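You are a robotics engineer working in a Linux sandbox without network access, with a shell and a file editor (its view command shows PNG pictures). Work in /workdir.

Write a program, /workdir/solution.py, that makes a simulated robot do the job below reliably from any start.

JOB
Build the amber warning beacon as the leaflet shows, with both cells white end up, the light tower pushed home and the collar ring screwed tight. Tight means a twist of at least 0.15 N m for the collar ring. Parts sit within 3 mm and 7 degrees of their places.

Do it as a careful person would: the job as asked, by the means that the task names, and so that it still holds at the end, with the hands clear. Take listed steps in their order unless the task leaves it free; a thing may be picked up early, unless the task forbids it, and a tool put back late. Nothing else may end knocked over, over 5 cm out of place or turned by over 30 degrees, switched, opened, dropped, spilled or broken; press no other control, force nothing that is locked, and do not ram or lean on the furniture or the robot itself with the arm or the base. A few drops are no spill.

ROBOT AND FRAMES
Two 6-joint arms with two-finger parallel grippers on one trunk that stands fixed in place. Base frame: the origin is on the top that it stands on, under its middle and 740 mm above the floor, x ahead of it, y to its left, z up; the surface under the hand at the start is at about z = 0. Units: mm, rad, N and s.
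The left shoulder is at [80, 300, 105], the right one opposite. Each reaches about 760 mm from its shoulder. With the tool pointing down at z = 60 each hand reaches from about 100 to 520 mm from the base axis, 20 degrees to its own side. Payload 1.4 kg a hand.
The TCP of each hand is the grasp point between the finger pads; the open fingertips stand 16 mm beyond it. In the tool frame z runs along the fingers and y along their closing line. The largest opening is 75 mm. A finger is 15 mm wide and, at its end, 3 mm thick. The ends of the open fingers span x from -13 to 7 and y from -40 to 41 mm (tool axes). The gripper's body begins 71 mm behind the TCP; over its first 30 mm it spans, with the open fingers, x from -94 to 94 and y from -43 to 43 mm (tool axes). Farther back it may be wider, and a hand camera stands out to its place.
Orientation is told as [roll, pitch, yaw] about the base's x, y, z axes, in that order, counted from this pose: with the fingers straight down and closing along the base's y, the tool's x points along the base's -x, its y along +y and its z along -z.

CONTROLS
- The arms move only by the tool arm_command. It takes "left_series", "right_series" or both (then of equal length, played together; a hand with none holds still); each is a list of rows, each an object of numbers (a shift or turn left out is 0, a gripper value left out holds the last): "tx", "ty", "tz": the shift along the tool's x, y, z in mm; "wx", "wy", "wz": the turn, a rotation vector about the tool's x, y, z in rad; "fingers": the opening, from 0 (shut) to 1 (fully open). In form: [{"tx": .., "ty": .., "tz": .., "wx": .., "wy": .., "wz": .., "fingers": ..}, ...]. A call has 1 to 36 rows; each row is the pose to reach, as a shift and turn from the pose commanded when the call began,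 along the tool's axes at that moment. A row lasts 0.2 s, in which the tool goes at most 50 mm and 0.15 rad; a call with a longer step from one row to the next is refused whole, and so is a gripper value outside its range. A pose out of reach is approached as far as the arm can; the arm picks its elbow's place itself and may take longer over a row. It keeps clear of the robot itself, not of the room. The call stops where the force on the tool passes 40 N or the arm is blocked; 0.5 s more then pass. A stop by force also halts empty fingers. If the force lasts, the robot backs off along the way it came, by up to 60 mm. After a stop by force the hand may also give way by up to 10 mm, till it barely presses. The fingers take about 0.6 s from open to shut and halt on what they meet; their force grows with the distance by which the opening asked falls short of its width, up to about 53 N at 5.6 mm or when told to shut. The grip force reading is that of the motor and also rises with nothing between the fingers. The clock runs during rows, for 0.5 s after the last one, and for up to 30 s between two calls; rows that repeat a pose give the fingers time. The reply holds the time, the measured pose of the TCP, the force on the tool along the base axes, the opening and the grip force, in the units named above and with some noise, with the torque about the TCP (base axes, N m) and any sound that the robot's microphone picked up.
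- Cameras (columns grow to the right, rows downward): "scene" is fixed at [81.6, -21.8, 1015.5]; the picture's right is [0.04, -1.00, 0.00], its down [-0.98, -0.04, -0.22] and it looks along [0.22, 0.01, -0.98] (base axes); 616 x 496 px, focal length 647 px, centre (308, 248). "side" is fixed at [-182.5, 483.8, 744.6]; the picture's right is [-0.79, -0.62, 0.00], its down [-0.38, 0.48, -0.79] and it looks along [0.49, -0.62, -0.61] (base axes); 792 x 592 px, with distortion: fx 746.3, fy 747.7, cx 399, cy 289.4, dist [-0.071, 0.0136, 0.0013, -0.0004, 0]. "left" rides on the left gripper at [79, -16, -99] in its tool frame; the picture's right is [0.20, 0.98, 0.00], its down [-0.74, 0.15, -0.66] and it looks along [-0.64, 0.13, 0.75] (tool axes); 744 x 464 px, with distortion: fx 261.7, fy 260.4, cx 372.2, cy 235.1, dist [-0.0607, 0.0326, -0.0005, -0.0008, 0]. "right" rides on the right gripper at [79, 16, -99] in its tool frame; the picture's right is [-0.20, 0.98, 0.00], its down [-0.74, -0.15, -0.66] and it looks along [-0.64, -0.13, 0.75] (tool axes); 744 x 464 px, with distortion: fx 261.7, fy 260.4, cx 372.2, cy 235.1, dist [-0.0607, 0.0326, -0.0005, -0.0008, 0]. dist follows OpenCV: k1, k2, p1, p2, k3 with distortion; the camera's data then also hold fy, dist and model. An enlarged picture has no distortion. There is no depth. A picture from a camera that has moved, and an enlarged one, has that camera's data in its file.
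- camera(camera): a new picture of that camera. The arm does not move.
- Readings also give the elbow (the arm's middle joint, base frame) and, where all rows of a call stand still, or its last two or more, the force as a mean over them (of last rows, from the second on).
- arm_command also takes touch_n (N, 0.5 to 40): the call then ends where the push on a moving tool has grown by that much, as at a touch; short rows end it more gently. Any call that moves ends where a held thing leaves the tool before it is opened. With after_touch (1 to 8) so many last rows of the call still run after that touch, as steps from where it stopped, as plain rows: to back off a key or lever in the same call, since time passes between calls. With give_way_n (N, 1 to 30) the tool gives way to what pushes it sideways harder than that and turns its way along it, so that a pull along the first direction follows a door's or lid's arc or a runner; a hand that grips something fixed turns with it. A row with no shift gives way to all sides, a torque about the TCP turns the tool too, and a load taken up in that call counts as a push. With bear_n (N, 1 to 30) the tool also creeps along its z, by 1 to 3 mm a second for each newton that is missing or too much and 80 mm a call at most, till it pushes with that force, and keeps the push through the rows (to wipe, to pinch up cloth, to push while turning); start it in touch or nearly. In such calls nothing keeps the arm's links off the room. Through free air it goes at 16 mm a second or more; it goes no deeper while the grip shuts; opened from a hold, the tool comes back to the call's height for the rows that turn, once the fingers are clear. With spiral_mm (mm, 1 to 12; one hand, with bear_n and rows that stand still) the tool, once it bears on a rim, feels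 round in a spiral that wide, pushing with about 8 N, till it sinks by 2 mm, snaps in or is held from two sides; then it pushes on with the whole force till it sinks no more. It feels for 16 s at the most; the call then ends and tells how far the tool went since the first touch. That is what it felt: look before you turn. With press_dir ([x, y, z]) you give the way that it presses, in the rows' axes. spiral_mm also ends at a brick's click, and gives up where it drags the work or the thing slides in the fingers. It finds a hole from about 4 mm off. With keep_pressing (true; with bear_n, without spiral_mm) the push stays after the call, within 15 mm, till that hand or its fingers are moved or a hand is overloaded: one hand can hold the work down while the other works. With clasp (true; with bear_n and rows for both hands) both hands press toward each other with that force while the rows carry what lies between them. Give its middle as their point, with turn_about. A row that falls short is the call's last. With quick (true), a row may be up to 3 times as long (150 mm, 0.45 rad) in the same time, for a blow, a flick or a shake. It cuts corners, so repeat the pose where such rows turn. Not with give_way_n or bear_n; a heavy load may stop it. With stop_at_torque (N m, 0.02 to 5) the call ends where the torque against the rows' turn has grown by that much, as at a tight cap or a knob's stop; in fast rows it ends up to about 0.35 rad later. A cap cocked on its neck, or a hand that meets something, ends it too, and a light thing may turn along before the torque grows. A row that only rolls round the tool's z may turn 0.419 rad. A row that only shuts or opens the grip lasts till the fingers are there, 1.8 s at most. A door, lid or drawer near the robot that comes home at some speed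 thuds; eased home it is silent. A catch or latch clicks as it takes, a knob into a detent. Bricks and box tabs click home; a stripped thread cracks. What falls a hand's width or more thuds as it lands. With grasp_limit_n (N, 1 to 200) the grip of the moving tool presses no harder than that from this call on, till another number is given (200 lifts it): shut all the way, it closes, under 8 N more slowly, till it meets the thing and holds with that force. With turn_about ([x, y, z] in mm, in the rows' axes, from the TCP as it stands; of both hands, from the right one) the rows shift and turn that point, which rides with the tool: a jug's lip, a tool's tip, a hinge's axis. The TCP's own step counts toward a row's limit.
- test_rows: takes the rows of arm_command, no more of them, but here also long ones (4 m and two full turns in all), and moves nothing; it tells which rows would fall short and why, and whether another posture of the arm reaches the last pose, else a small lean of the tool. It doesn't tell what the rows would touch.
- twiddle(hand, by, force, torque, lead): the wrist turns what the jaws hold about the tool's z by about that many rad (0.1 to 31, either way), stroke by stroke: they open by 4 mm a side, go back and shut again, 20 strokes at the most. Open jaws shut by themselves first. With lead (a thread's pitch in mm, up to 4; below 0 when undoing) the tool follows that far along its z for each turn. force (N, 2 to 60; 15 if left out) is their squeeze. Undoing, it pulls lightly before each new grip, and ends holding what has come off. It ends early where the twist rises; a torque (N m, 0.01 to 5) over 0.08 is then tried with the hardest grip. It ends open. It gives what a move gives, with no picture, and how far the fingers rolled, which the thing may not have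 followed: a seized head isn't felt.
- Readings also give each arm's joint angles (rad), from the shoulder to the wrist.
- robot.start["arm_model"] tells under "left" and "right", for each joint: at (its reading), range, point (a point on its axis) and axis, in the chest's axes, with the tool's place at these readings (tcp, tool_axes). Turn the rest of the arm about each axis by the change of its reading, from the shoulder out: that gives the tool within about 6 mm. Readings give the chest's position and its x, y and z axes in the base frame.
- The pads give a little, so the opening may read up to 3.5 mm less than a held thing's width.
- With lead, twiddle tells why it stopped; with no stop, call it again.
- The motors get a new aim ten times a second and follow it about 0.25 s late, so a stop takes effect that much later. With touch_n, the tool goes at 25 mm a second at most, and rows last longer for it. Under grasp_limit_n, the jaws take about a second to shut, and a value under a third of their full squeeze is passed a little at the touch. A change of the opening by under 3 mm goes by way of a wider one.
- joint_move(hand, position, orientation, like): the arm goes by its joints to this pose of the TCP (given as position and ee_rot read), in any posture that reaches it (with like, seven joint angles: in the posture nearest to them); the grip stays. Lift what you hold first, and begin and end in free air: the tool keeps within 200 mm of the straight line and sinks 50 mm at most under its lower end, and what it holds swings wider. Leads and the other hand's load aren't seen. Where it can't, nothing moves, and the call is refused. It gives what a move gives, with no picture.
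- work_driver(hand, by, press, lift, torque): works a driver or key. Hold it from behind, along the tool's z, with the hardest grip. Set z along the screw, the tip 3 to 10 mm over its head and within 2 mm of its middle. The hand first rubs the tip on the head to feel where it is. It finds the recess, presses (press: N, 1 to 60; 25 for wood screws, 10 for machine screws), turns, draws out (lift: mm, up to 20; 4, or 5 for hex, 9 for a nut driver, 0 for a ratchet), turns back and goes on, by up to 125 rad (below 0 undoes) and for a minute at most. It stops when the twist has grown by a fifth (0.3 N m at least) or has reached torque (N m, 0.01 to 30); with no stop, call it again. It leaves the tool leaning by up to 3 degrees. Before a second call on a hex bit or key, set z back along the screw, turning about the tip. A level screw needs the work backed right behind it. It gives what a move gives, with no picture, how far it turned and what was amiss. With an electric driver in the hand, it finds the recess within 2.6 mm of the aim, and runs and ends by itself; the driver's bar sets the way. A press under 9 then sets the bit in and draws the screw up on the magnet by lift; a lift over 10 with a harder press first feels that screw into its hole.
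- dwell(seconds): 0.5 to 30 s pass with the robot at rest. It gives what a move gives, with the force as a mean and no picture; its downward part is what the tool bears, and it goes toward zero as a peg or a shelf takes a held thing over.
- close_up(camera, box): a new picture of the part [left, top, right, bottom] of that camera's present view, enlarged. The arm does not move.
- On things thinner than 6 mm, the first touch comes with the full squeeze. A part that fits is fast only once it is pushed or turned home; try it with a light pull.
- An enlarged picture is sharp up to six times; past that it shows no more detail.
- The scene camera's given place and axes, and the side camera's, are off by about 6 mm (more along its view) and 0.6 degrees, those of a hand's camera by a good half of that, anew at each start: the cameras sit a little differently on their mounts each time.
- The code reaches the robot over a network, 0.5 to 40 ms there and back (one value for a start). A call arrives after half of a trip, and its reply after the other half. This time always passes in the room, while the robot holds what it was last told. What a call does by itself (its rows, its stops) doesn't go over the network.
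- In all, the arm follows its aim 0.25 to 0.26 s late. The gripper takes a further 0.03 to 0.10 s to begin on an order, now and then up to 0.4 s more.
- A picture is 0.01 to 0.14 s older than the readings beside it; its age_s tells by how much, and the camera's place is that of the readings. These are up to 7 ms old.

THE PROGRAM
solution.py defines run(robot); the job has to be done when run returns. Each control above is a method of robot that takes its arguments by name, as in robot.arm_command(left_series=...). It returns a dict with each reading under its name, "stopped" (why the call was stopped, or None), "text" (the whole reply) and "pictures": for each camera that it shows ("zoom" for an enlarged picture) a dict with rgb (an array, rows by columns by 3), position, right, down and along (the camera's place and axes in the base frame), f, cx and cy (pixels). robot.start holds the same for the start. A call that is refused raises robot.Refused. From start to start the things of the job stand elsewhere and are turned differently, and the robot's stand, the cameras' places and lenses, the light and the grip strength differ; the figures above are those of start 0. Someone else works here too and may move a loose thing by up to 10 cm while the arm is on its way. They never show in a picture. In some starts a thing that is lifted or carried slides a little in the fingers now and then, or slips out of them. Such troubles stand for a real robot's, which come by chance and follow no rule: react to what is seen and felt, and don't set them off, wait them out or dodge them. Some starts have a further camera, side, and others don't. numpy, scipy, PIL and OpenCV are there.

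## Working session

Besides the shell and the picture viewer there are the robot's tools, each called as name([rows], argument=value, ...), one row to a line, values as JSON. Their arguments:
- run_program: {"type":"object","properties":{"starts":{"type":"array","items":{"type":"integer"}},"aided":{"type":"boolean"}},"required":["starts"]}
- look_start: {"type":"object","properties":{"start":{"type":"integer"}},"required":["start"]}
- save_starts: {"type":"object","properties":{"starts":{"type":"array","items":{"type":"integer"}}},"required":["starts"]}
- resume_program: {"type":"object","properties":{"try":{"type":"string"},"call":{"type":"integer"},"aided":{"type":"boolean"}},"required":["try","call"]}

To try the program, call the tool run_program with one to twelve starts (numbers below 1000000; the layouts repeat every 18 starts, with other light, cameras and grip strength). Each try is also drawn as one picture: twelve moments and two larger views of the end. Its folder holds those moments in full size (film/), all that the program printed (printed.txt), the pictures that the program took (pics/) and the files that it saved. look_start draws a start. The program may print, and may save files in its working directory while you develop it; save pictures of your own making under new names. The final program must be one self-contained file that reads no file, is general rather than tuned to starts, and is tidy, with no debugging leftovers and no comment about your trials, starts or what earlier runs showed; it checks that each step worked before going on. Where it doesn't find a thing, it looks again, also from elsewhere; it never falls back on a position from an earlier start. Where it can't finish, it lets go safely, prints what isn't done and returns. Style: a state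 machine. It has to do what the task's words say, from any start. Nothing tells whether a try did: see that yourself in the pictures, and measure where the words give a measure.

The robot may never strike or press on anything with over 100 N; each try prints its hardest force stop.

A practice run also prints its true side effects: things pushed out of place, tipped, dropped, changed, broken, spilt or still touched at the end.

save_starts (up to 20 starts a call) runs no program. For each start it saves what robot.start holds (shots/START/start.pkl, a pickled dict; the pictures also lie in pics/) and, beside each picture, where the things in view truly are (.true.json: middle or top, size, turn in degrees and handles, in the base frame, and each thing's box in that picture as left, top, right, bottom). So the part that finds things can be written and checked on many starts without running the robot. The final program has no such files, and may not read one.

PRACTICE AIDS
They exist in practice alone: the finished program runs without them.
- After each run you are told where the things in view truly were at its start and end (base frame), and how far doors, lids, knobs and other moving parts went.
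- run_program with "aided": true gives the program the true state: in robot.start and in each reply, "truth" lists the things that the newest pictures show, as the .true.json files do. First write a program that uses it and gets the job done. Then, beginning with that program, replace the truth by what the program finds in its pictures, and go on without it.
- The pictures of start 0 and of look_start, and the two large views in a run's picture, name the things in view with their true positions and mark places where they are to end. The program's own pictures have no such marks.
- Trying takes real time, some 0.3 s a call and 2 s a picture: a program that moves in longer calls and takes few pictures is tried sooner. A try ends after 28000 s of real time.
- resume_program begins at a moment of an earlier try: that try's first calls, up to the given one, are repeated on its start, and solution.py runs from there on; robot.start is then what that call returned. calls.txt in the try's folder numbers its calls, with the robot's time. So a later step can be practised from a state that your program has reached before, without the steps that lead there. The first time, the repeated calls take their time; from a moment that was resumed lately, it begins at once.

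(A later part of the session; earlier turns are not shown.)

run_program(starts=[128,129,130,131])

```text
start 128: the program ran to its end; ended at 328 s after 206 calls; force stops 0; side effects: none; picture: runs/035_start128/film.png
truly, at the start (base frame, mm): beacon base middle [307.0, -328.0, 37.0], turned -73.0 degrees; blue cell middle [472.0, -148.0, 14.0], turned 168.0 degrees; blue cell middle [145.0, -485.0, 14.0], turned -76.0 degrees; round flasher board middle [353.0, -83.0, 6.0], turned -21.0 degrees; seal ring middle [296.0, -224.0, 27.0], turned 85.0 degrees; amber lens middle [265.0, -416.0, 31.0], turned 176.0 degrees; light tower middle [384.0, -449.0, 7.0], turned 46.0 degrees; collar ring middle [192.0, -312.0, 10.0], turned -55.0 degrees; parts holder middle [334.0, -228.0, 15.0], turned -95.0 degrees; red lens middle [388.0, 160.0, 22.0], turned -94.0 degrees; light bar base middle [273.0, 205.0, 16.0], turned -90.0 degrees; leaflet middle [539.0, -443.0, 133.0], turned -94.0 degrees; leaflet middle [617.0, 205.0, 133.0], turned -90.0 degrees; flasher board middle [416.0, 64.0, 21.0], turned -90.0 degrees; flasher board middle [372.0, 64.0, 21.0], turned -90.0 degrees; parts holder middle [393.0, 40.0, 10.0], turned -90.0 degrees
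truly, at the end (base frame, mm): beacon base middle [307.0, -330.0, 37.0], turned -158.0 degrees; blue cell middle [298.0, -334.0, 52.0], turned -3.0 degrees; blue cell middle [316.0, -327.0, 52.0], turned 65.0 degrees; round flasher board middle [307.0, -330.0, 72.0], turned -158.0 degrees; seal ring middle [296.0, -224.0, 27.0], turned 85.0 degrees; amber lens middle [265.0, -416.0, 31.0], turned 176.0 degrees; light tower middle [384.0, -449.0, 7.0], turned 46.0 degrees; collar ring middle [192.0, -312.0, 10.0], turned -55.0 degrees; red lens middle [388.0, 160.0, 22.0], turned -94.0 degrees; light bar base middle [273.0, 205.0, 16.0], turned -90.0 degrees; speaker middle [273.0, 40.0, 9.0], turned 90.0 degrees; parts holder middle [334.0, -228.0, 15.0], turned -95.0 degrees; flasher board middle [372.0, 16.0, 21.0], turned -90.0 degrees; leaflet middle [617.0, 205.0, 133.0], turned -90.0 degrees; flasher board middle [416.0, 64.0, 21.0], turned -90.0 degrees; flasher board middle [372.0, 64.0, 21.0], turned -90.0 degrees
fetch: the cell is not where it was expected
measure: the cell is not where it was expected
fetch: no way to take the tower to its place
fetch: no way to take the tower to its place
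fetch: no way to take the tower to its place
fetch: no way to take the tower to its place
fetch: no way to take the tower to its place
fetch: no way to take the tower to its place
Not done: fitting the tower, fitting the seal, fitting the lens, fitting the collar, tightening the collar

start 129: the program ran to its end; ended at 1603 s after 811 calls; force stops 0; side effects: none; picture: runs/035_start129/film.png
truly, at the start (base frame, mm): beacon base middle [328.0, -146.0, 37.0], turned 92.0 degrees; blue cell middle [370.0, 102.0, 14.0], turned -176.0 degrees; blue cell middle [244.0, -148.0, 14.0], turned 56.0 degrees; round flasher board middle [199.0, -70.0, 6.0], turned -158.0 degrees; seal ring middle [159.0, 39.0, 27.0], turned 87.0 degrees; amber lens middle [269.0, -263.0, 31.0], turned -176.0 degrees; light tower middle [283.0, -77.0, 7.0], turned 19.0 degrees; collar ring middle [380.0, -62.0, 10.0], turned -4.0 degrees; flasher board middle [416.0, 314.0, 21.0], turned -90.0 degrees; flasher board middle [372.0, 314.0, 21.0], turned -90.0 degrees; flasher board middle [416.0, 266.0, 21.0], turned -90.0 degrees; flasher board middle [372.0, 266.0, 21.0], turned -90.0 degrees; parts holder middle [393.0, 290.0, 10.0], turned -90.0 degrees; red lens middle [388.0, 410.0, 22.0], turned -94.0 degrees; speaker middle [273.0, 290.0, 9.0], turned 90.0 degrees; light bar base middle [273.0, 455.0, 16.0], turned -90.0 degrees
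truly, at the end (base frame, mm): beacon base middle [328.0, -146.0, 37.0], turned 91.0 degrees; blue cell middle [328.0, -137.0, 52.0], turned 141.0 degrees; blue cell middle [329.0, -156.0, 52.0], turned 76.0 degrees; round flasher board middle [208.0, 99.0, 6.0], turned 134.0 degrees; seal ring middle [159.0, 39.0, 27.0], turned 87.0 degrees; amber lens middle [269.0, -263.0, 31.0], turned -176.0 degrees; light tower middle [219.0, 110.0, 10.0], turned 134.0 degrees; collar ring middle [380.0, -62.0, 10.0], turned -4.0 degrees; flasher board middle [416.0, 314.0, 21.0], turned -90.0 degrees; flasher board middle [372.0, 314.0, 21.0], turned -90.0 degrees; flasher board middle [416.0, 266.0, 21.0], turned -90.0 degrees; flasher board middle [372.0, 266.0, 21.0], turned -90.0 degrees; parts holder middle [393.0, 290.0, 10.0], turned -90.0 degrees; red lens middle [388.0, 410.0, 22.0], turned -94.0 degrees; speaker middle [273.0, 290.0, 9.0], turned 90.0 degrees; parts holder middle [197.0, 37.0, 15.0], turned -93.0 degrees
fit: the board is not where it was expected
fit: the board is not where it was expected
check: the board is not where it was expected
press: the tower is not where it was expected
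fit: the tower has slid too far in the fingers
fit: the tower has slid too far in the fingers
fetch: the tower is not where it was expected
measure: the tower is not where it was expected
measure: the tower is not where it was expected
measure: the tower is not where it was expected
measure: the tower is not where it was expected
measure: the tower is not where it was expected
measure: the tower is not where it was expected
Not done: fitting the tower, fitting the seal, fitting the lens, fitting the collar, tightening the collar

start 130: the program ran to its end; ended at 2323 s after 1018 calls; force stops 0; side effects: none; picture: runs/035_start130/film.png
truly, at the start (base frame, mm): beacon base middle [288.0, -390.0, 37.0], turned 137.0 degrees; blue cell middle [388.0, -288.0, 14.0], turned -95.0 degrees; blue cell middle [441.0, -200.0, 14.0], turned -22.0 degrees; round flasher board middle [126.0, -475.0, 6.0], turned -49.0 degrees; seal ring middle [176.0, -189.0, 27.0], turned 79.0 degrees; amber lens middle [438.0, -446.0, 31.0], turned -165.0 degrees; light tower middle [205.0, -394.0, 7.0], turned -16.0 degrees; collar ring middle [382.0, -347.0, 10.0], turned 13.0 degrees; red lens middle [388.0, 160.0, 22.0], turned -94.0 degrees; light bar base middle [273.0, 205.0, 16.0], turned -90.0 degrees; leaflet middle [627.0, -333.0, 133.0], turned -87.0 degrees; leaflet middle [617.0, 205.0, 133.0], turned -90.0 degrees; parts holder middle [213.0, -196.0, 15.0], turned -101.0 degrees; flasher board middle [416.0, 64.0, 21.0], turned -90.0 degrees; flasher board middle [372.0, 64.0, 21.0], turned -90.0 degrees; parts holder middle [393.0, 40.0, 10.0], turned -90.0 degrees
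truly, at the end (base frame, mm): beacon base middle [289.0, -387.0, 37.0], turned 135.0 degrees; blue cell middle [296.0, -394.0, 52.0], turned -109.0 degrees; blue cell middle [283.0, -380.0, 52.0], turned -47.0 degrees; round flasher board middle [347.0, -417.0, 6.0], turned 150.0 degrees; seal ring middle [176.0, -189.0, 27.0], turned 79.0 degrees; amber lens middle [429.0, -538.0, 31.0], turned -155.0 degrees; light tower middle [354.0, -403.0, 10.0], turned 150.0 degrees; collar ring middle [384.0, -344.0, 10.0], turned 12.0 degrees; red lens middle [388.0, 160.0, 22.0], turned -94.0 degrees; parts holder middle [213.0, -196.0, 15.0], turned -101.0 degrees; light bar base middle [273.0, 205.0, 16.0], turned -90.0 degrees; speaker middle [273.0, 40.0, 9.0], turned 90.0 degrees; flasher board middle [372.0, 16.0, 21.0], turned -90.0 degrees; leaflet middle [617.0, 205.0, 133.0], turned -90.0 degrees; flasher board middle [416.0, 64.0, 21.0], turned -90.0 degrees; flasher board middle [372.0, 64.0, 21.0], turned -90.0 degrees
fit: the board is not where it was expected
fit: the base is not where it was expected
fit: the base is not where it was expected
fit: the base is not where it was expected
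set_aside: the tower is not where it was expected
fit: the tower cannot be lined up with its seat
fit: the tower has slid too far in the fingers
fetch: the tower is not where it was expected
measure: the tower is not where it was expected
measure: the tower is not where it was expected
measure: the tower is not where it was expected
measure: the tower is not where it was expected
measure: the tower is not where it was expected
search: the tower is nowhere to be seen
measure: the tower is not where it was expected
Not done: fitting the tower, fitting the seal, fitting the lens, fitting the collar, tightening the collar

start 131: the program ran to its end; ended at 766 s after 607 calls; force stops 0; side effects: none; picture: runs/035_start131/film.png
truly, at the start (base frame, mm): beacon base middle [360.0, -301.0, 37.0], turned -58.0 degrees; blue cell middle [356.0, 126.0, 14.0], turned -164.0 degrees; blue cell middle [248.0, -204.0, 14.0], turned -22.0 degrees; round flasher board middle [191.0, -325.0, 6.0], turned 57.0 degrees; seal ring middle [272.0, -75.0, 27.0], turned 74.0 degrees; amber lens middle [259.0, 49.0, 31.0], turned 130.0 degrees; light tower middle [302.0, -203.0, 7.0], turned -177.0 degrees; collar ring middle [167.0, -23.0, 10.0], turned -59.0 degrees; flasher board middle [416.0, 264.0, 21.0], turned -90.0 degrees; flasher board middle [372.0, 264.0, 21.0], turned -90.0 degrees; red lens middle [388.0, 360.0, 22.0], turned -94.0 degrees; parts holder middle [393.0, 240.0, 10.0], turned -90.0 degrees; flasher board middle [416.0, 216.0, 21.0], turned -90.0 degrees; flasher board middle [372.0, 216.0, 21.0], turned -90.0 degrees; speaker middle [273.0, 240.0, 9.0], turned 90.0 degrees; light bar base middle [273.0, 405.0, 16.0], turned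 -90.0 degrees
truly, at the end (base frame, mm): beacon base middle [299.0, -287.0, 37.0], turned -147.0 degrees; blue cell middle [291.0, -292.0, 52.0], turned 134.0 degrees; blue cell middle [306.0, -282.0, 52.0], turned 10.0 degrees; round flasher board middle [357.0, -286.0, 6.0], turned 0.0 degrees; seal ring middle [272.0, -75.0, 27.0], turned 74.0 degrees; amber lens middle [259.0, 49.0, 31.0], turned 130.0 degrees; light tower middle [358.0, -301.0, 10.0], turned 0.0 degrees; collar ring middle [167.0, -23.0, 10.0], turned -59.0 degrees; flasher board middle [416.0, 264.0, 21.0], turned -90.0 degrees; flasher board middle [372.0, 264.0, 21.0], turned -90.0 degrees; red lens middle [388.0, 360.0, 22.0], turned -94.0 degrees; parts holder middle [393.0, 240.0, 10.0], turned -90.0 degrees; flasher board middle [416.0, 216.0, 21.0], turned -90.0 degrees; flasher board middle [372.0, 216.0, 21.0], turned -90.0 degrees; parts holder middle [308.0, -86.0, 15.0], turned -106.0 degrees; speaker middle [273.0, 240.0, 9.0], turned 90.0 degrees
fit: the tower cannot be lined up with its seat
fit: the board is not where it was expected
set_aside: the tower is not where it was expected
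check: the board is not where it was expected
search: the board is nowhere to be seen
search: the board is nowhere to be seen
search: the board is nowhere to be seen
search: the board is nowhere to be seen
search: the board is nowhere to be seen
search: the board is nowhere to be seen
Not done: fitting the board, fitting the tower, fitting the seal, fitting the lens, fitting the collar, tightening the collar
```

```bash
cd /workdir && for k in 129 130 131; do echo "== $k"; n=$(grep -n 'FIT tower' runs/035_start$k/log.txt | head -1 | cut -d: -f1); tail -n +$n runs/035_start$k/log.txt | awk '/SETBACK/{print; exit} {print}' | grep '  off \|ENTER\|SETBACK\|leant\|reach\|heard\|ALIGN' | cut -c1-130 | head -34; grep 'direct =>' runs/035_start$k/log.txt | sed -n 4,6p | cut -c1-100; done
```

```text
== 129
[205 276s] ALIGN right tower 20 1.5
[206 276s]   off tower away -1.00 side 1.03 h 20.73 [-0.2 -0.   0.6]
[207 279s] ENTER right tower
[207 279s] ALIGN right tower 11 0.45 
[209 279s] !! SETBACK fit the board is not where it was expected | must_see:1742 < target:1863 < target:2417 < align:1872
[172 225s] direct => (inf, None) cpu 0.1
[191 251s] direct => (np.float64(2.47), ('right', (1, 30), 3, False)) cpu 0.1
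[220 303s] direct => (np.float64(2.15), ('right', (1, 35), 3, False)) cpu 0.1
== 130
[205 270s] ALIGN right tower 20 1.5
[206 270s]   off tower away -1.59 side -0.98 h 23.23 [-0.9 -0.3 -0.3]
[208 272s]   off tower away 0.06 side -0.59 h 19.93 [-0.5 -0.1 -0.3]
[209 274s] ENTER right tower
[209 274s] ALIGN right tower 11 0.45 
[210 274s]   off tower away 0.61 side 0.41 h 12.00 [ 0.1 -0.   0.9]
[212 276s]   off tower away 0.66 side 0.44 h 9.02 [0.1 0.1 0.3]
[214 279s]   off tower away 0.81 side 0.84 h 9.04 [0.3 0.3 0.3]
[216 282s]   off tower away 1.16 side 0.70 h 10.54 [0.3 0.  0.3]
[218 284s]   off tower away -0.66 side -0.36 h 11.83 [ 0.2  0.  -0.8]
[220 286s]   off tower away -0.67 side -0.84 h 12.39 [-0.  -0.2 -0.2]
[222 289s]   off tower away -0.31 side -1.63 h 12.19 [-0.2 -0.2 -0.5]
[224 291s]   off tower away -0.55 side -0.74 h 12.06 [-0.2 -0.3 -0.2]
[226 295s]   off tower away 1.07 side -0.33 h 6.38 [-0.6 -0.   0.4]
[227 297s] ALIGN right tower 11 0.45 
[228 297s]   off tower away 2.20 side 8.70 h 10.42 [-0.2 -0.2  0.4]
[231 300s] !! SETBACK fit the board is not where it was expected | must_see:1742 < target:1863 < target:2417 < align:1872
[189 246s] direct => (np.float64(2.45), ('right', (1, 35), 3, False)) cpu 0.1
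[242 323s] direct => (np.float64(3.27), ('right', (1, 35), 3, False)) cpu 0.1
[262 343s] direct => (np.float64(0.84), ('right', (0, -35), 3, False)) cpu 0.1
== 131
[218 287s] ALIGN right tower 20 1.5
[219 287s]   off tower away -0.25 side 0.66 h 18.46 [ 1.3 -0.2 -0. ]
[220 289s] ENTER right tower
[220 289s] ALIGN right tower 11 0.45 
[221 289s]   off tower away 0.21 side -1.87 h 10.83 [ 0.1  0.3 -0.3]
[223 291s]   off tower away 0.68 side -1.41 h 11.65 [-0.3  0.1 -0.1]
[225 293s]   off tower away -0.02 side -0.95 h 10.81 [-0.2  0.  -0. ]
[227 294s]   off tower away -0.14 side 0.32 h 10.96 [-0.1  0.1  0.2]
[229 297s]   off tower away 0.27 side 1.39 h 7.82 [-0.2 -0.4  0.2]
[230 299s] ALIGN right tower 11 0.45 
[231 299s]   off tower away 0.49 side 1.55 h 7.97 [-0.2 -0.4  0.1]
[233 301s]   off tower away 0.16 side 1.24 h 8.75 [ 0.2 -0.3  1.2]
[235 304s]   off tower away -1.24 side 0.78 h 12.63 [ 0.1 -0.4  3.2]
[237 306s]   off tower away 0.18 side 1.31 h 8.18 [-0.1 -0.2  0.3]
[239 309s]   off tower away -1.04 side 1.13 h 16.49 [-0.1  0.5  0.3]
[241 312s]   off tower away 0.26 side 1.31 h 8.22 [ 0.2 -0.2  0.7]
[243 314s]   off tower away -0.05 side 1.21 h 9.34 [-0.  -0.1  1.1]
[245 316s]   off tower away -1.72 side 0.74 h 15.64 [-0.1 -0.3  3.9]
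[247 319s]   off tower away -3.72 side -0.22 h 14.31 [ 0.   0.3 -7.3]
[249 322s]   off tower away -2.61 side -0.80 h 11.90 [-0.9 -0.1  3.5]
[250 323s] !! SETBACK fit the tower cannot be lined up with its seat | align:1880 < g:2361 < enter:1902 < g:2361
[176 238s] direct => (np.float64(4.13), ('right', (1, 24), 3, False)) cpu 0.1
[200 263s] direct => (np.float64(0.95), ('right', (0, -30), 3, False)) cpu 0.1
```

```bash
cd /workdir && wc -l src/*.py
```

```text
    29 src/00_head.py
    73 src/05_geom.py
   165 src/10_shapes.py
    98 src/12_parts.py
   176 src/20_vision.py
   323 src/30_arm.py
    83 src/35_calib.py
   184 src/40_world.py
   239 src/45_survey.py
   263 src/50_plan.py
   435 src/60_skills.py
   237 src/70_job.py
  2305 total
```

```bash
cd /workdir && cat src/60_skills.py
```

```text
# ---------------------------------------------------------------- looking, taking and putting

MIN_QUALITY, RECOGNISED, GOOD = 0.45, 0.55, 0.66
PINCH = 2.35
GIVE = 0.23
GRIP_DOUBT = np.array([0.5, 0.3, 0.5, 0.015, 0.03, 0.015])
SLIP_DOUBT = np.array([2.5, 0.6, 2.5, 0.03, 0.12, 0.03])
SEAT_DOUBT = np.array([1.0, 1.0, 2.0, 0.04, 0.04, 0.04])
ASKEW = np.array([4.0, 4.0, 4.0, 0.14, 0.14, 0.14])


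def turned_doubt(spread, pose):
    """The covariance, in base axes, of deviations that are given along the axes of a pose."""
    axes = np.kron(np.eye(2), pose[:3, :3])
    return (axes * spread ** 2) @ axes.T


def find_askew(view, shape, result):
    """Tries whether a thing that fits poorly has tilted; gives the better fit."""
    if result.quality >= GOOD:
        return result
    tilted = find(view, shape, result.pose, np.diag(ASKEW ** 2))
    return tilted if tilted.quality > max(result.quality + 0.15, RECOGNISED) else result


def over(pose, height, part):
    """The pose of the tool at which the part that it holds is so high over a pose."""
    return shifted(pose, UP * height) @ inverse(bearing(part))


class Hands:
    """The skills that the job is made of."""

    def __init__(self, link):
        self.link = link
        self.arms = [Arm(link, "right"), Arm(link, "left")]
        self.world, self.calibration = World(self.arms), Calibration(self.arms)
        self.planner, self.base = Planner(self.world), self.world.base
        self.grip, self.width = None, None

    def look(self, arm, *parts, astray=0.0):
        """Measures parts in one enlarged picture; `astray` allows for their having moved by so many mm.
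        Gives their poses as they are seen from the hand, and None for a part that is not seen."""
        extra = np.diag((astray * np.array([1, 1, 0.2, 0.002, 0.002, 0.03]) / 3) ** 2)
        doubts = {part: self.doubt(arm, part) + extra for part in parts}
        pad = 2 + 3 * np.sqrt(max(max(doubt[0, 0], doubt[1, 1]) for doubt in doubts.values()))
        view, tool = arm.snap(np.vstack([part.points for part in parts]), pad), arm.pose
        fingers, results = (Shape([], [Fingers(arm.opening, 1.2)]), tool), {}
        for part, doubt in doubts.items():
            view.screens = [fingers] + [(other.shape, other.pose) for other in self.world.parts if other is not part
                                        and other.margin < 5 and norm(other.middle - part.middle) < 100
                                        and not (part.rough and other.parent is part)]
            expected = results[part.parent].pose @ part.local if part.parent in results else part.pose
            result = self.recognise(view, part, doubt) if part.rough else find(view, part.shape, expected, doubt)
            if part.parent or part.soft:
                level, result = result, find_askew(view, part.shape, result)
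                if result is not level and not part.parent:
                    part.rest(result.pose, ASKEW)
            if result.quality >= (RECOGNISED if part.rough else MIN_QUALITY):
                results[part] = result
        seen = {part: inverse(tool) @ result.pose for part, result in results.items()}
        for part, result in results.items():
            result.pose = arm.pose @ seen[part]
            if part is arm.held:
                seen[part] = self.update_grip(arm, result)
            elif part.mark is not None:
                shift = (result.pose - part.pose)[:2, 3]
                if shift @ np.linalg.solve((doubts[part] - extra)[:2, :2], shift) > 9:
                    part.rest(levelled(part.mark.guess, result.pose), NUDGED)
                self.calibration.add(arm, part.mark, result)
                part.margin = 0.0
        return [arm.pose @ seen[part] if part in seen else None for part in parts]

    def recognise(self, view, part, doubt):
        """Finds out how a part rests that only the fixed cameras have seen."""
        place = part.middle
        poses = [posed(part.shape, posture, place, yaw_of(part.pose @ inverse(posture))) for posture in POSTURES[part.kind]]
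        results = [find(view, self.world.figure(part), pose, doubt) for pose in poses]
        best = np.argmax([result.quality - 0.03 * rank for rank, result in enumerate(results)])
        result, pose = results[best], poses[best]
        pose = levelled(pose, result.pose)
        part.rest(shifted(pose, place - middle_of(part.shape, pose)), part.mark.spread)
        return result

    def doubt(self, arm, part):
        if part.mark is not None:
            return self.calibration.doubt(arm, part.mark)
        return turned_doubt(SLIP_DOUBT, arm.pose) if part is arm.held else np.diag(SEAT_DOUBT ** 2)

    def update_grip(self, arm, result):
        """Weighs a sighting of the held part against how it was taken. A part that has slid is taken as seen, and
        so is one that is held too lightly to stay put."""
        tool = arm.pose
        prior, noise = turned_doubt(GRIP_DOUBT, tool), fit_noise(result, arm.camera[:3, 3])
        change = twist_to(tool @ self.grip, result.pose)
        weighed = np.linalg.solve(prior + noise, change)
        if change @ weighed > 20 or arm.held.soft:
            self.grip = arm.held.local = inverse(tool) @ result.pose
        else:
            arm.held.local = inverse(tool) @ nudged(tool @ self.grip, prior @ weighed)
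        return arm.held.local

    def must_see(self, arm, *parts):
        poses = self.look(arm, *parts)
        if any(pose is None for pose in poses):
            poses = self.look(arm, *parts, astray=15)
        for part, pose in zip(parts, poses):
            if pose is None:
                raise Missing(part)
        return poses

    def visit(self, arm, viewpoint):
        self.world.travel(arm, viewpoint, FULL_OPENING)
        if len(arm.mount_fixes) < 4:
            arm.find_fingers()

    def inspect(self, *parts):
        """Looks at parts from close by, from one side after another; gives their poses as they are seen."""
        missing = parts[0]
        for arm in sorted(self.arms, key=lambda arm: not arm.calibrated):
            viewpoints = list(itertools.islice(self.planner.viewpoints(arm, parts[0]), 0, 9, 4))
            for number, viewpoint in enumerate(viewpoints):
                self.visit(arm, viewpoint)
                poses = self.look(arm, *parts, astray=8 * number)
                missing = next((part for part, pose in zip(parts, poses) if pose is None), None)
                if missing is None:
                    if not arm.calibrated:
                        self.calibrate(arm, parts[0])
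                    return poses
            if viewpoints:
                break
        raise Missing(missing)

    def calibrate(self, arm, part):
        """Looks at a part from several sides."""
        for yaw in (-0.9, 0.9, 0.0):
            viewpoint = next(self.planner.viewpoints(arm, part, [yaw]), None)
            if viewpoint is not None:
                self.visit(arm, viewpoint)
                self.must_see(arm, part)
        if not arm.mount_fixes:
            raise Setback(f"the {arm.side} hand's camera does not make out the fingers")
        arm.calibrated = True

    def pick(self, arm, part, grasp):
        self.world.travel(arm, shifted(part.pose @ grasp.local, UP * grasp.rise), grasp.opening)
        arm.open_to(grasp.opening)
        pose, = self.must_see(arm, part)
        if norm(twist_to(arm.pose, shifted(pose @ grasp.local, UP * grasp.rise))[:3]) > 1.5:
            arm.glide(shifted(pose @ grasp.local, UP * grasp.rise), tolerance=2.0)
        arm.glide(shifted(pose @ grasp.local, UP * 4))
        pose, = self.must_see(arm, part)
        arm.glide(pose @ grasp.local, step=3, tolerance=0.8)
        pose, = self.must_see(arm, part)
        if norm(twist_to(arm.pose, pose @ grasp.local)[:3]) > 3:
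            raise Setback(f"the fingers are not round the {part.kind}")
        if part.mark is not None:
            pose = nudged(pose, 0.5 * twist_to(pose, part.pose))
        if part.soft:
            self.pinch(arm, grasp.width)
        else:
            self.close(arm, grasp.width, HANDLING[part.kind].force)
        if not -5 < arm.opening - grasp.width < 2.5:
            arm.open_to(grasp.opening)
            raise Missing(part)
        part.ride(arm, pose)
        part.local[:3, 3] -= [0, apply(part.local, grasp.local[:3, 3])[1], 0]
        arm.held, self.grip, self.width = part, part.local, arm.opening
        if part.soft:
            arm.rise(40, step=45)
        else:
            arm.rise(grasp.rise, step=8)
        self.must_see(arm, part)

    def close(self, arm, width, force):
        """Closes the fingers on something this wide."""
        arm.stay(2, width + 4.5)
        arm.stay(1, 0, grasp_limit_n=force)

    def pinch(self, arm, width):
        """Closes the fingers anew until they barely press. The seal ring springs out of a firmer grip as it leaves
        its boss."""
        opening = width - 0.7
        for attempt in range(24):
            arm.stay(2, width + 4.5)
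            arm.stay(1, opening)
            arm.stay(2)
            if abs(arm.grip_force - PINCH) < 0.7 + 0.03 * attempt:
                return
            opening += np.clip((arm.grip_force - PINCH) / 14, -0.14, 0.3)

    def holds(self, arm):
        """Whether the part that was taken is still between the fingers."""
        if arm.held.soft:
            return self.look(arm, arm.held, astray=6)[0] is not None
        return arm.opening > self.width - 4

    def release(self, arm, spare):
        """Opens the fingers by so much; the grip is let off before its limit is lifted."""
        opening, arm.held = min(arm.opening + spare, FULL_OPENING), None
        arm.stay(2, opening)
        arm.stay(1, opening, grasp_limit_n=NO_LIMIT)
        arm.open_to(opening)

    def withdraw(self, arm):
        """Draws the hand, with what it holds, straight up until it is above everything that is close to it."""
        load = arm.held and (arm.held.shape, arm.held.local)
        hand = self.world.hand(arm, arm.joints, arm.opening, load)
        near = [part for part in self.world.parts if not carried_by(part, [arm]) and not part.lost
                and norm(part.middle[:2] - arm.pose[:2, 3]) < 50]
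        height = max([part.points[:, 2].max() for part in near], default=20) + 12 - lowest(hand)
        if height > 0:
            arm.rise(height)

    def put_down(self, arm, spot):
        part = arm.held
        self.world.travel(arm, over(spot, HOVER, part))
        self.look(arm, part)
        arm.glide(over(spot, 4, part))
        arm.glide(over(spot, -0.5, part), step=2, adapt=False)
        self.release(arm, min(HANDLING[part.kind].spare, 12))
        part.rest(spot, NUDGED * [2, 2, 1, 1, 1, 2])
        self.withdraw(arm)
        self.must_see(arm, part)

    def target(self, arm, part):
        """Looks at the held part and at what it goes on, and gives its seat as seen from the hand."""
        if part.kind == "tower":
            board = self.world.part("board")
            _, pose, _ = self.must_see(arm, self.base, board, part)
            turn = np.pi * round((yaw_of(part.seat) - yaw_of(board.local)) / np.pi)
            return upright(apply(pose, UP * SOCKET_TOP), yaw_of(pose) + turn)
        return self.must_see(arm, self.base, part)[0] @ part.seat

    def align(self, arm, part, height, tolerance, bias=0.0):
        """Corrects, look by look, until the held part is right over its seat, shifted by `bias`; gives that place."""
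        lever = {"board": 14, "tower": 4}.get(part.kind, 0)
        for _ in range(10):
            target = shifted(self.target(arm, part), bias)
            twist = twist_to(arm.pose @ bearing(part), shifted(target, UP * height))
            if norm(twist[:2]) + lever * abs(twist[5]) < tolerance and abs(twist[2]) < 1.8 and norm(twist[3:5]) < 0.035:
                return target
            if self.planner.strain(arm, over(target, height, part), arm.opening, 0.2, skip=[part]) == np.inf:
                raise Setback(f"the {part.kind} has slid too far in the fingers")
            arm.glide(over(target, height, part), step=5)
            tolerance *= 1.12
        raise Setback(f"the {part.kind} cannot be lined up with its seat")

    def insert(self, arm, part, release):
        """Lowers the held part, step by step and under the eye of the hand's camera, to `release` mm over its seat."""
        *stops, last = HANDLING[part.kind].stops
        self.world.travel(arm, over(self.base.pose @ part.seat, stops[0], part))
        for height, below in zip(stops, stops[1:] + [last]):
            arm.glide(over(self.align(arm, part, height, 1.5 if height == stops[0] else 0.9), below, part), step=5)
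        if part.soft:
            target = self.align(arm, part, last, 0.45)
            release = max(FINGERTIP - part.local[2, 3], 0) + 0.7
        else:
            target = self.enter(arm, part)
        if (part.pose - target)[2, 3] > release + 0.5:
            arm.glide(over(target, release, part), step=2, adapt=False)
        self.unsettle()

    def enter(self, arm, part):
        """Lowers the held part past the rim on which it could catch, and gives its seat. If it does catch, its
        height is known, which tells how far the camera has misjudged it along the line of sight."""
        handling, misjudged, sight = HANDLING[part.kind], 0.0, 0 * UP
        for feel in (0, 0, 1.2, -1.2, 2.4, -2.4):
            target = self.align(arm, part, handling.stops[-1], 0.45, (misjudged + feel) * sight * [1, 1, 0])
            arm.glide(over(target, handling.entry - 5.3, part), step=1.5, adapt=False)
            seat = self.target(arm, part)
            height, sight = (part.pose - seat)[2, 3], unit(part.pose[:3, 3] - arm.camera[:3, 3])
            if height < handling.entry - 2:
                return target
            misjudged = np.clip((height - handling.entry) / sight[2], -1.5, 1.5)
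            arm.rise(handling.stops[-1] + 1 - height, step=3)
        raise Setback(f"the {part.kind} does not go in")

    def unsettle(self):
        """The base has been touched, and may stand a little differently now."""
        self.base.rest(levelled(self.base.mark.guess, self.base.pose), NUDGED)
        self.base.margin = 0.0

    def press_home(self, arm, pose):
        """Pushes straight down on the thing at this pose, harder and harder; tells whether it was heard to snap in."""
        start, point, self.link.sounds = arm.pose, pose[:3, 3], []

        def level():
            return frame([*start[:2, 3], arm.pose[2, 3] - 0.5], start[:3, :3])

        for force in (3, 6, 8, 10, 12, 14, 17, 20):
            arm.push(level(), force, point)
            if self.link.sounds:
                arm.push(level(), force + 4, point)
                break
        arm.push(shifted(level(), UP * (0.5 + GIVE * force)), 0, point)
        return any("snap" in sound or "click" in sound for sound in self.link.sounds)

    def press_on(self, arm, part):
        """Pushes a part home with the fingertips on its top."""
        yaws, top = self.planner.stroke(arm), self.world.top(part)
        self.world.travel(arm, self.planner.astride(yaws[len(yaws) // 2], top + 14), 3)
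        for height in (6, 0.5):
            axis = upright(self.must_see(arm, self.base, part)[1][:3, 3] * [1, 1, 0])
            arm.glide(self.planner.astride(yaws[len(yaws) // 2], top + height, axis), step=3)
        self.press_home(arm, shifted(axis, UP * top))
        self.unsettle()
        self.withdraw(arm)

    def set_on_thread(self, arm, part):
        """Lets the held collar sink until it rests on the thread."""
        start = arm.pose
        for _ in range(3):
            arm.push(frame([*start[:2, 3], arm.pose[2, 3] - 1.5], start[:3, :3]), 2, part.pose[:3, 3], rows=2)
        arm.push(frame([*start[:2, 3], arm.pose[2, 3] + 0.5], start[:3, :3]), 0, part.pose[:3, 3], rows=1)

    def straddle(self, arm, yaw, tips, opening):
        """Brings the open fingers down on both sides of the beacon; gives the base's pose as seen from there."""
        outward, tool = self.planner.outward(arm), arm.pose
        height, now = tool[2, 3] - FINGERTIP, outward + wrapped(yaw_of(tool @ frame(rotation=TOOL_DOWN)) - outward)
        if norm(twist_to(tool, self.planner.astride(now, height))[[0, 1, 3, 4]] * [1, 1, 50, 50]) < 6:
            arm.open_to(opening)
            yaws = np.linspace(now, yaw, int(abs(yaw - now) / (7.5 * DEG)) + 2)[1:]
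            path = [arm.joints_for(self.planner.astride(between, height)) for between in yaws]
            if any(q is None for q in path) or arm.play(path):
                raise Setback(f"the {arm.side} hand could not turn about the beacon")
        else:
            self.withdraw(arm)
            self.world.travel(arm, self.planner.astride(yaw, self.world.top(self.base) + 8), opening)
            arm.open_to(opening)
        for tolerance in (None, 0.8) if arm.pose[2, 3] - FINGERTIP > tips + 10 else (0.8,):
            pose = upright(self.must_see(arm, self.base)[0][:3, 3])
            arm.glide(self.planner.astride(yaw, tips + (0 if tolerance else 8), pose), step=8, tolerance=tolerance)
        return pose

    def centre_seal(self, arm):
        """Closes the fingers lightly on the thread below the seal ring, which pushes it to the middle; twice, crosswise."""
        yaws = self.planner.stroke(arm)
        for index in (max(len(yaws) // 2 - 7, 0), min(len(yaws) // 2 + 8, len(yaws) - 1)):
            self.straddle(arm, yaws[index], 41, 62)
            arm.stay(1, 0, grasp_limit_n=8)
            self.release(arm, 13)
            self.unsettle()
        arm.rise(34)


# ---------------------------------------------------------------- screwing the collar

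FREE_PRESS, HARD_PRESS = 8.0, 21.0
SNUG, JAMMED, TIGHT, AMPLE = 0.09, 0.2, 0.24, 0.34
COLLAR_HOME = 35.0


class Screwing:
    """Turns the collar stroke by stroke. The hand presses down so that the mat holds the base, and the twist is
    told by how far the soft wrist trails its aim, less what it trails while the collar runs free."""

    def __init__(self, hands, arm):
        self.hands, self.arm, self.planner = hands, arm, hands.planner
        self.collar, self.base = hands.world.part("collar"), hands.base
        self.free_lags, self.turned, self.axis = [], 0.0, None

    def height(self):
        """Measures the collar; gives the height of its foot on the base."""
        base, collar = self.hands.must_see(self.arm, self.base, self.collar)
        self.collar.local = self.collar.seat = frame(UP * (inverse(base) @ collar)[2, 3])
        return self.collar.local[2, 3]

    def take(self, yaw):
        self.axis = self.hands.straddle(self.arm, yaw, self.collar.local[2, 3] + HANDLING["collar"].tips, 71)
        self.hands.close(self.arm, HANDLING["collar"].width, NO_LIMIT)
        if abs(self.arm.opening - HANDLING["collar"].width) > 4:
            self.leave()
            raise Setback("the fingers did not close on the collar")

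    def leave(self):
        """Takes the press and the twist off, and lets go."""
        arm = self.arm
        yaw, tips = yaw_of(arm.pose @ frame(rotation=TOOL_DOWN)), arm.pose[2, 3] - FINGERTIP - self.axis[2, 3]
        q = arm.joints_for(self.planner.astride(yaw, tips + 1, self.axis))
        arm.play([arm.joints if q is None else q] * 2, adapt=False)
        self.hands.release(arm, 13.5)
        self.hands.unsettle()

    def turn(self, yaws, press):
        """Turns through these yaws; gives the twist in N m by which the wrist then trails, clockwise."""
        arm, tips = self.arm, self.arm.pose[2, 3] - FINGERTIP - self.axis[2, 3] - 0.3
        path = [arm.joints_for(self.planner.astride(yaw, tips, self.axis)) for yaw in yaws]
        if any(q is None for q in path) or arm.play([arm.straining(q, press, self.axis[:3, 3]) for q in path], adapt=False):
            self.leave()
            raise Setback("the hand was stopped while it turned the collar")
        return STIFFNESS[5] * (arm.solve(arm.command, strict=False)[5] - arm.joints[5])

    def twist(self, lag):
        return lag - (np.median(self.free_lags) if len(self.free_lags) > 3 else 0.15)

    def run_down(self):
        """One stroke; tells whether the collar has begun to bind."""
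        yaws, binds = self.planner.stroke(self.arm), False
        self.take(yaws[0])
        for piece in np.array_split(yaws[1:], round(len(yaws) / 6)):
            lag = self.turn(piece, FREE_PRESS if self.turned > np.pi else FREE_PRESS / 2)
            self.turned += len(piece) * 6 * DEG
            binds = self.twist(lag) > (SNUG if self.collar.local[2, 3] < COLLAR_HOME + 1.8 else JAMMED)
            if binds:
                break
            self.free_lags.append(lag)
        self.leave()
        return binds

    def back_off(self):
        """Undoes the collar until it has dropped back to the start of the thread."""
        while self.turned > -np.pi / 2:
            yaws = self.planner.stroke(self.arm)[::-1]
            self.take(yaws[0])
            for piece in np.array_split(yaws[1:], 3):
                self.turn(piece, FREE_PRESS)
            self.leave()
            self.turned -= abs(yaws[-1] - yaws[0])
        self.turned = 0.0

    def tighten(self):
        """Turns on in small steps under a hard press; gives the twist that the collar has taken."""
        yaws, twists = self.planner.stroke(self.arm), [0.0]
        start = yaws[max(len(yaws) // 2 - 5, 0)]
        self.take(start)
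        for press in np.linspace(0, HARD_PRESS, 4)[1:]:
            self.turn([start] * 2, press)
        for yaw in np.arange(start, max(start - 64 * DEG, yaws[-1]), -4 * DEG)[1:]:
            twists.append(self.twist(self.turn([yaw] * 2, HARD_PRESS)))
            if min(twists[-2:]) > AMPLE or sum(twist > TIGHT for twist in twists) > 4:
                break
        self.turn([yaw_of(self.arm.pose @ frame(rotation=TOOL_DOWN))] * 2, HARD_PRESS / 2)
        self.leave()
        return float(np.mean(twists[-2:]))
```

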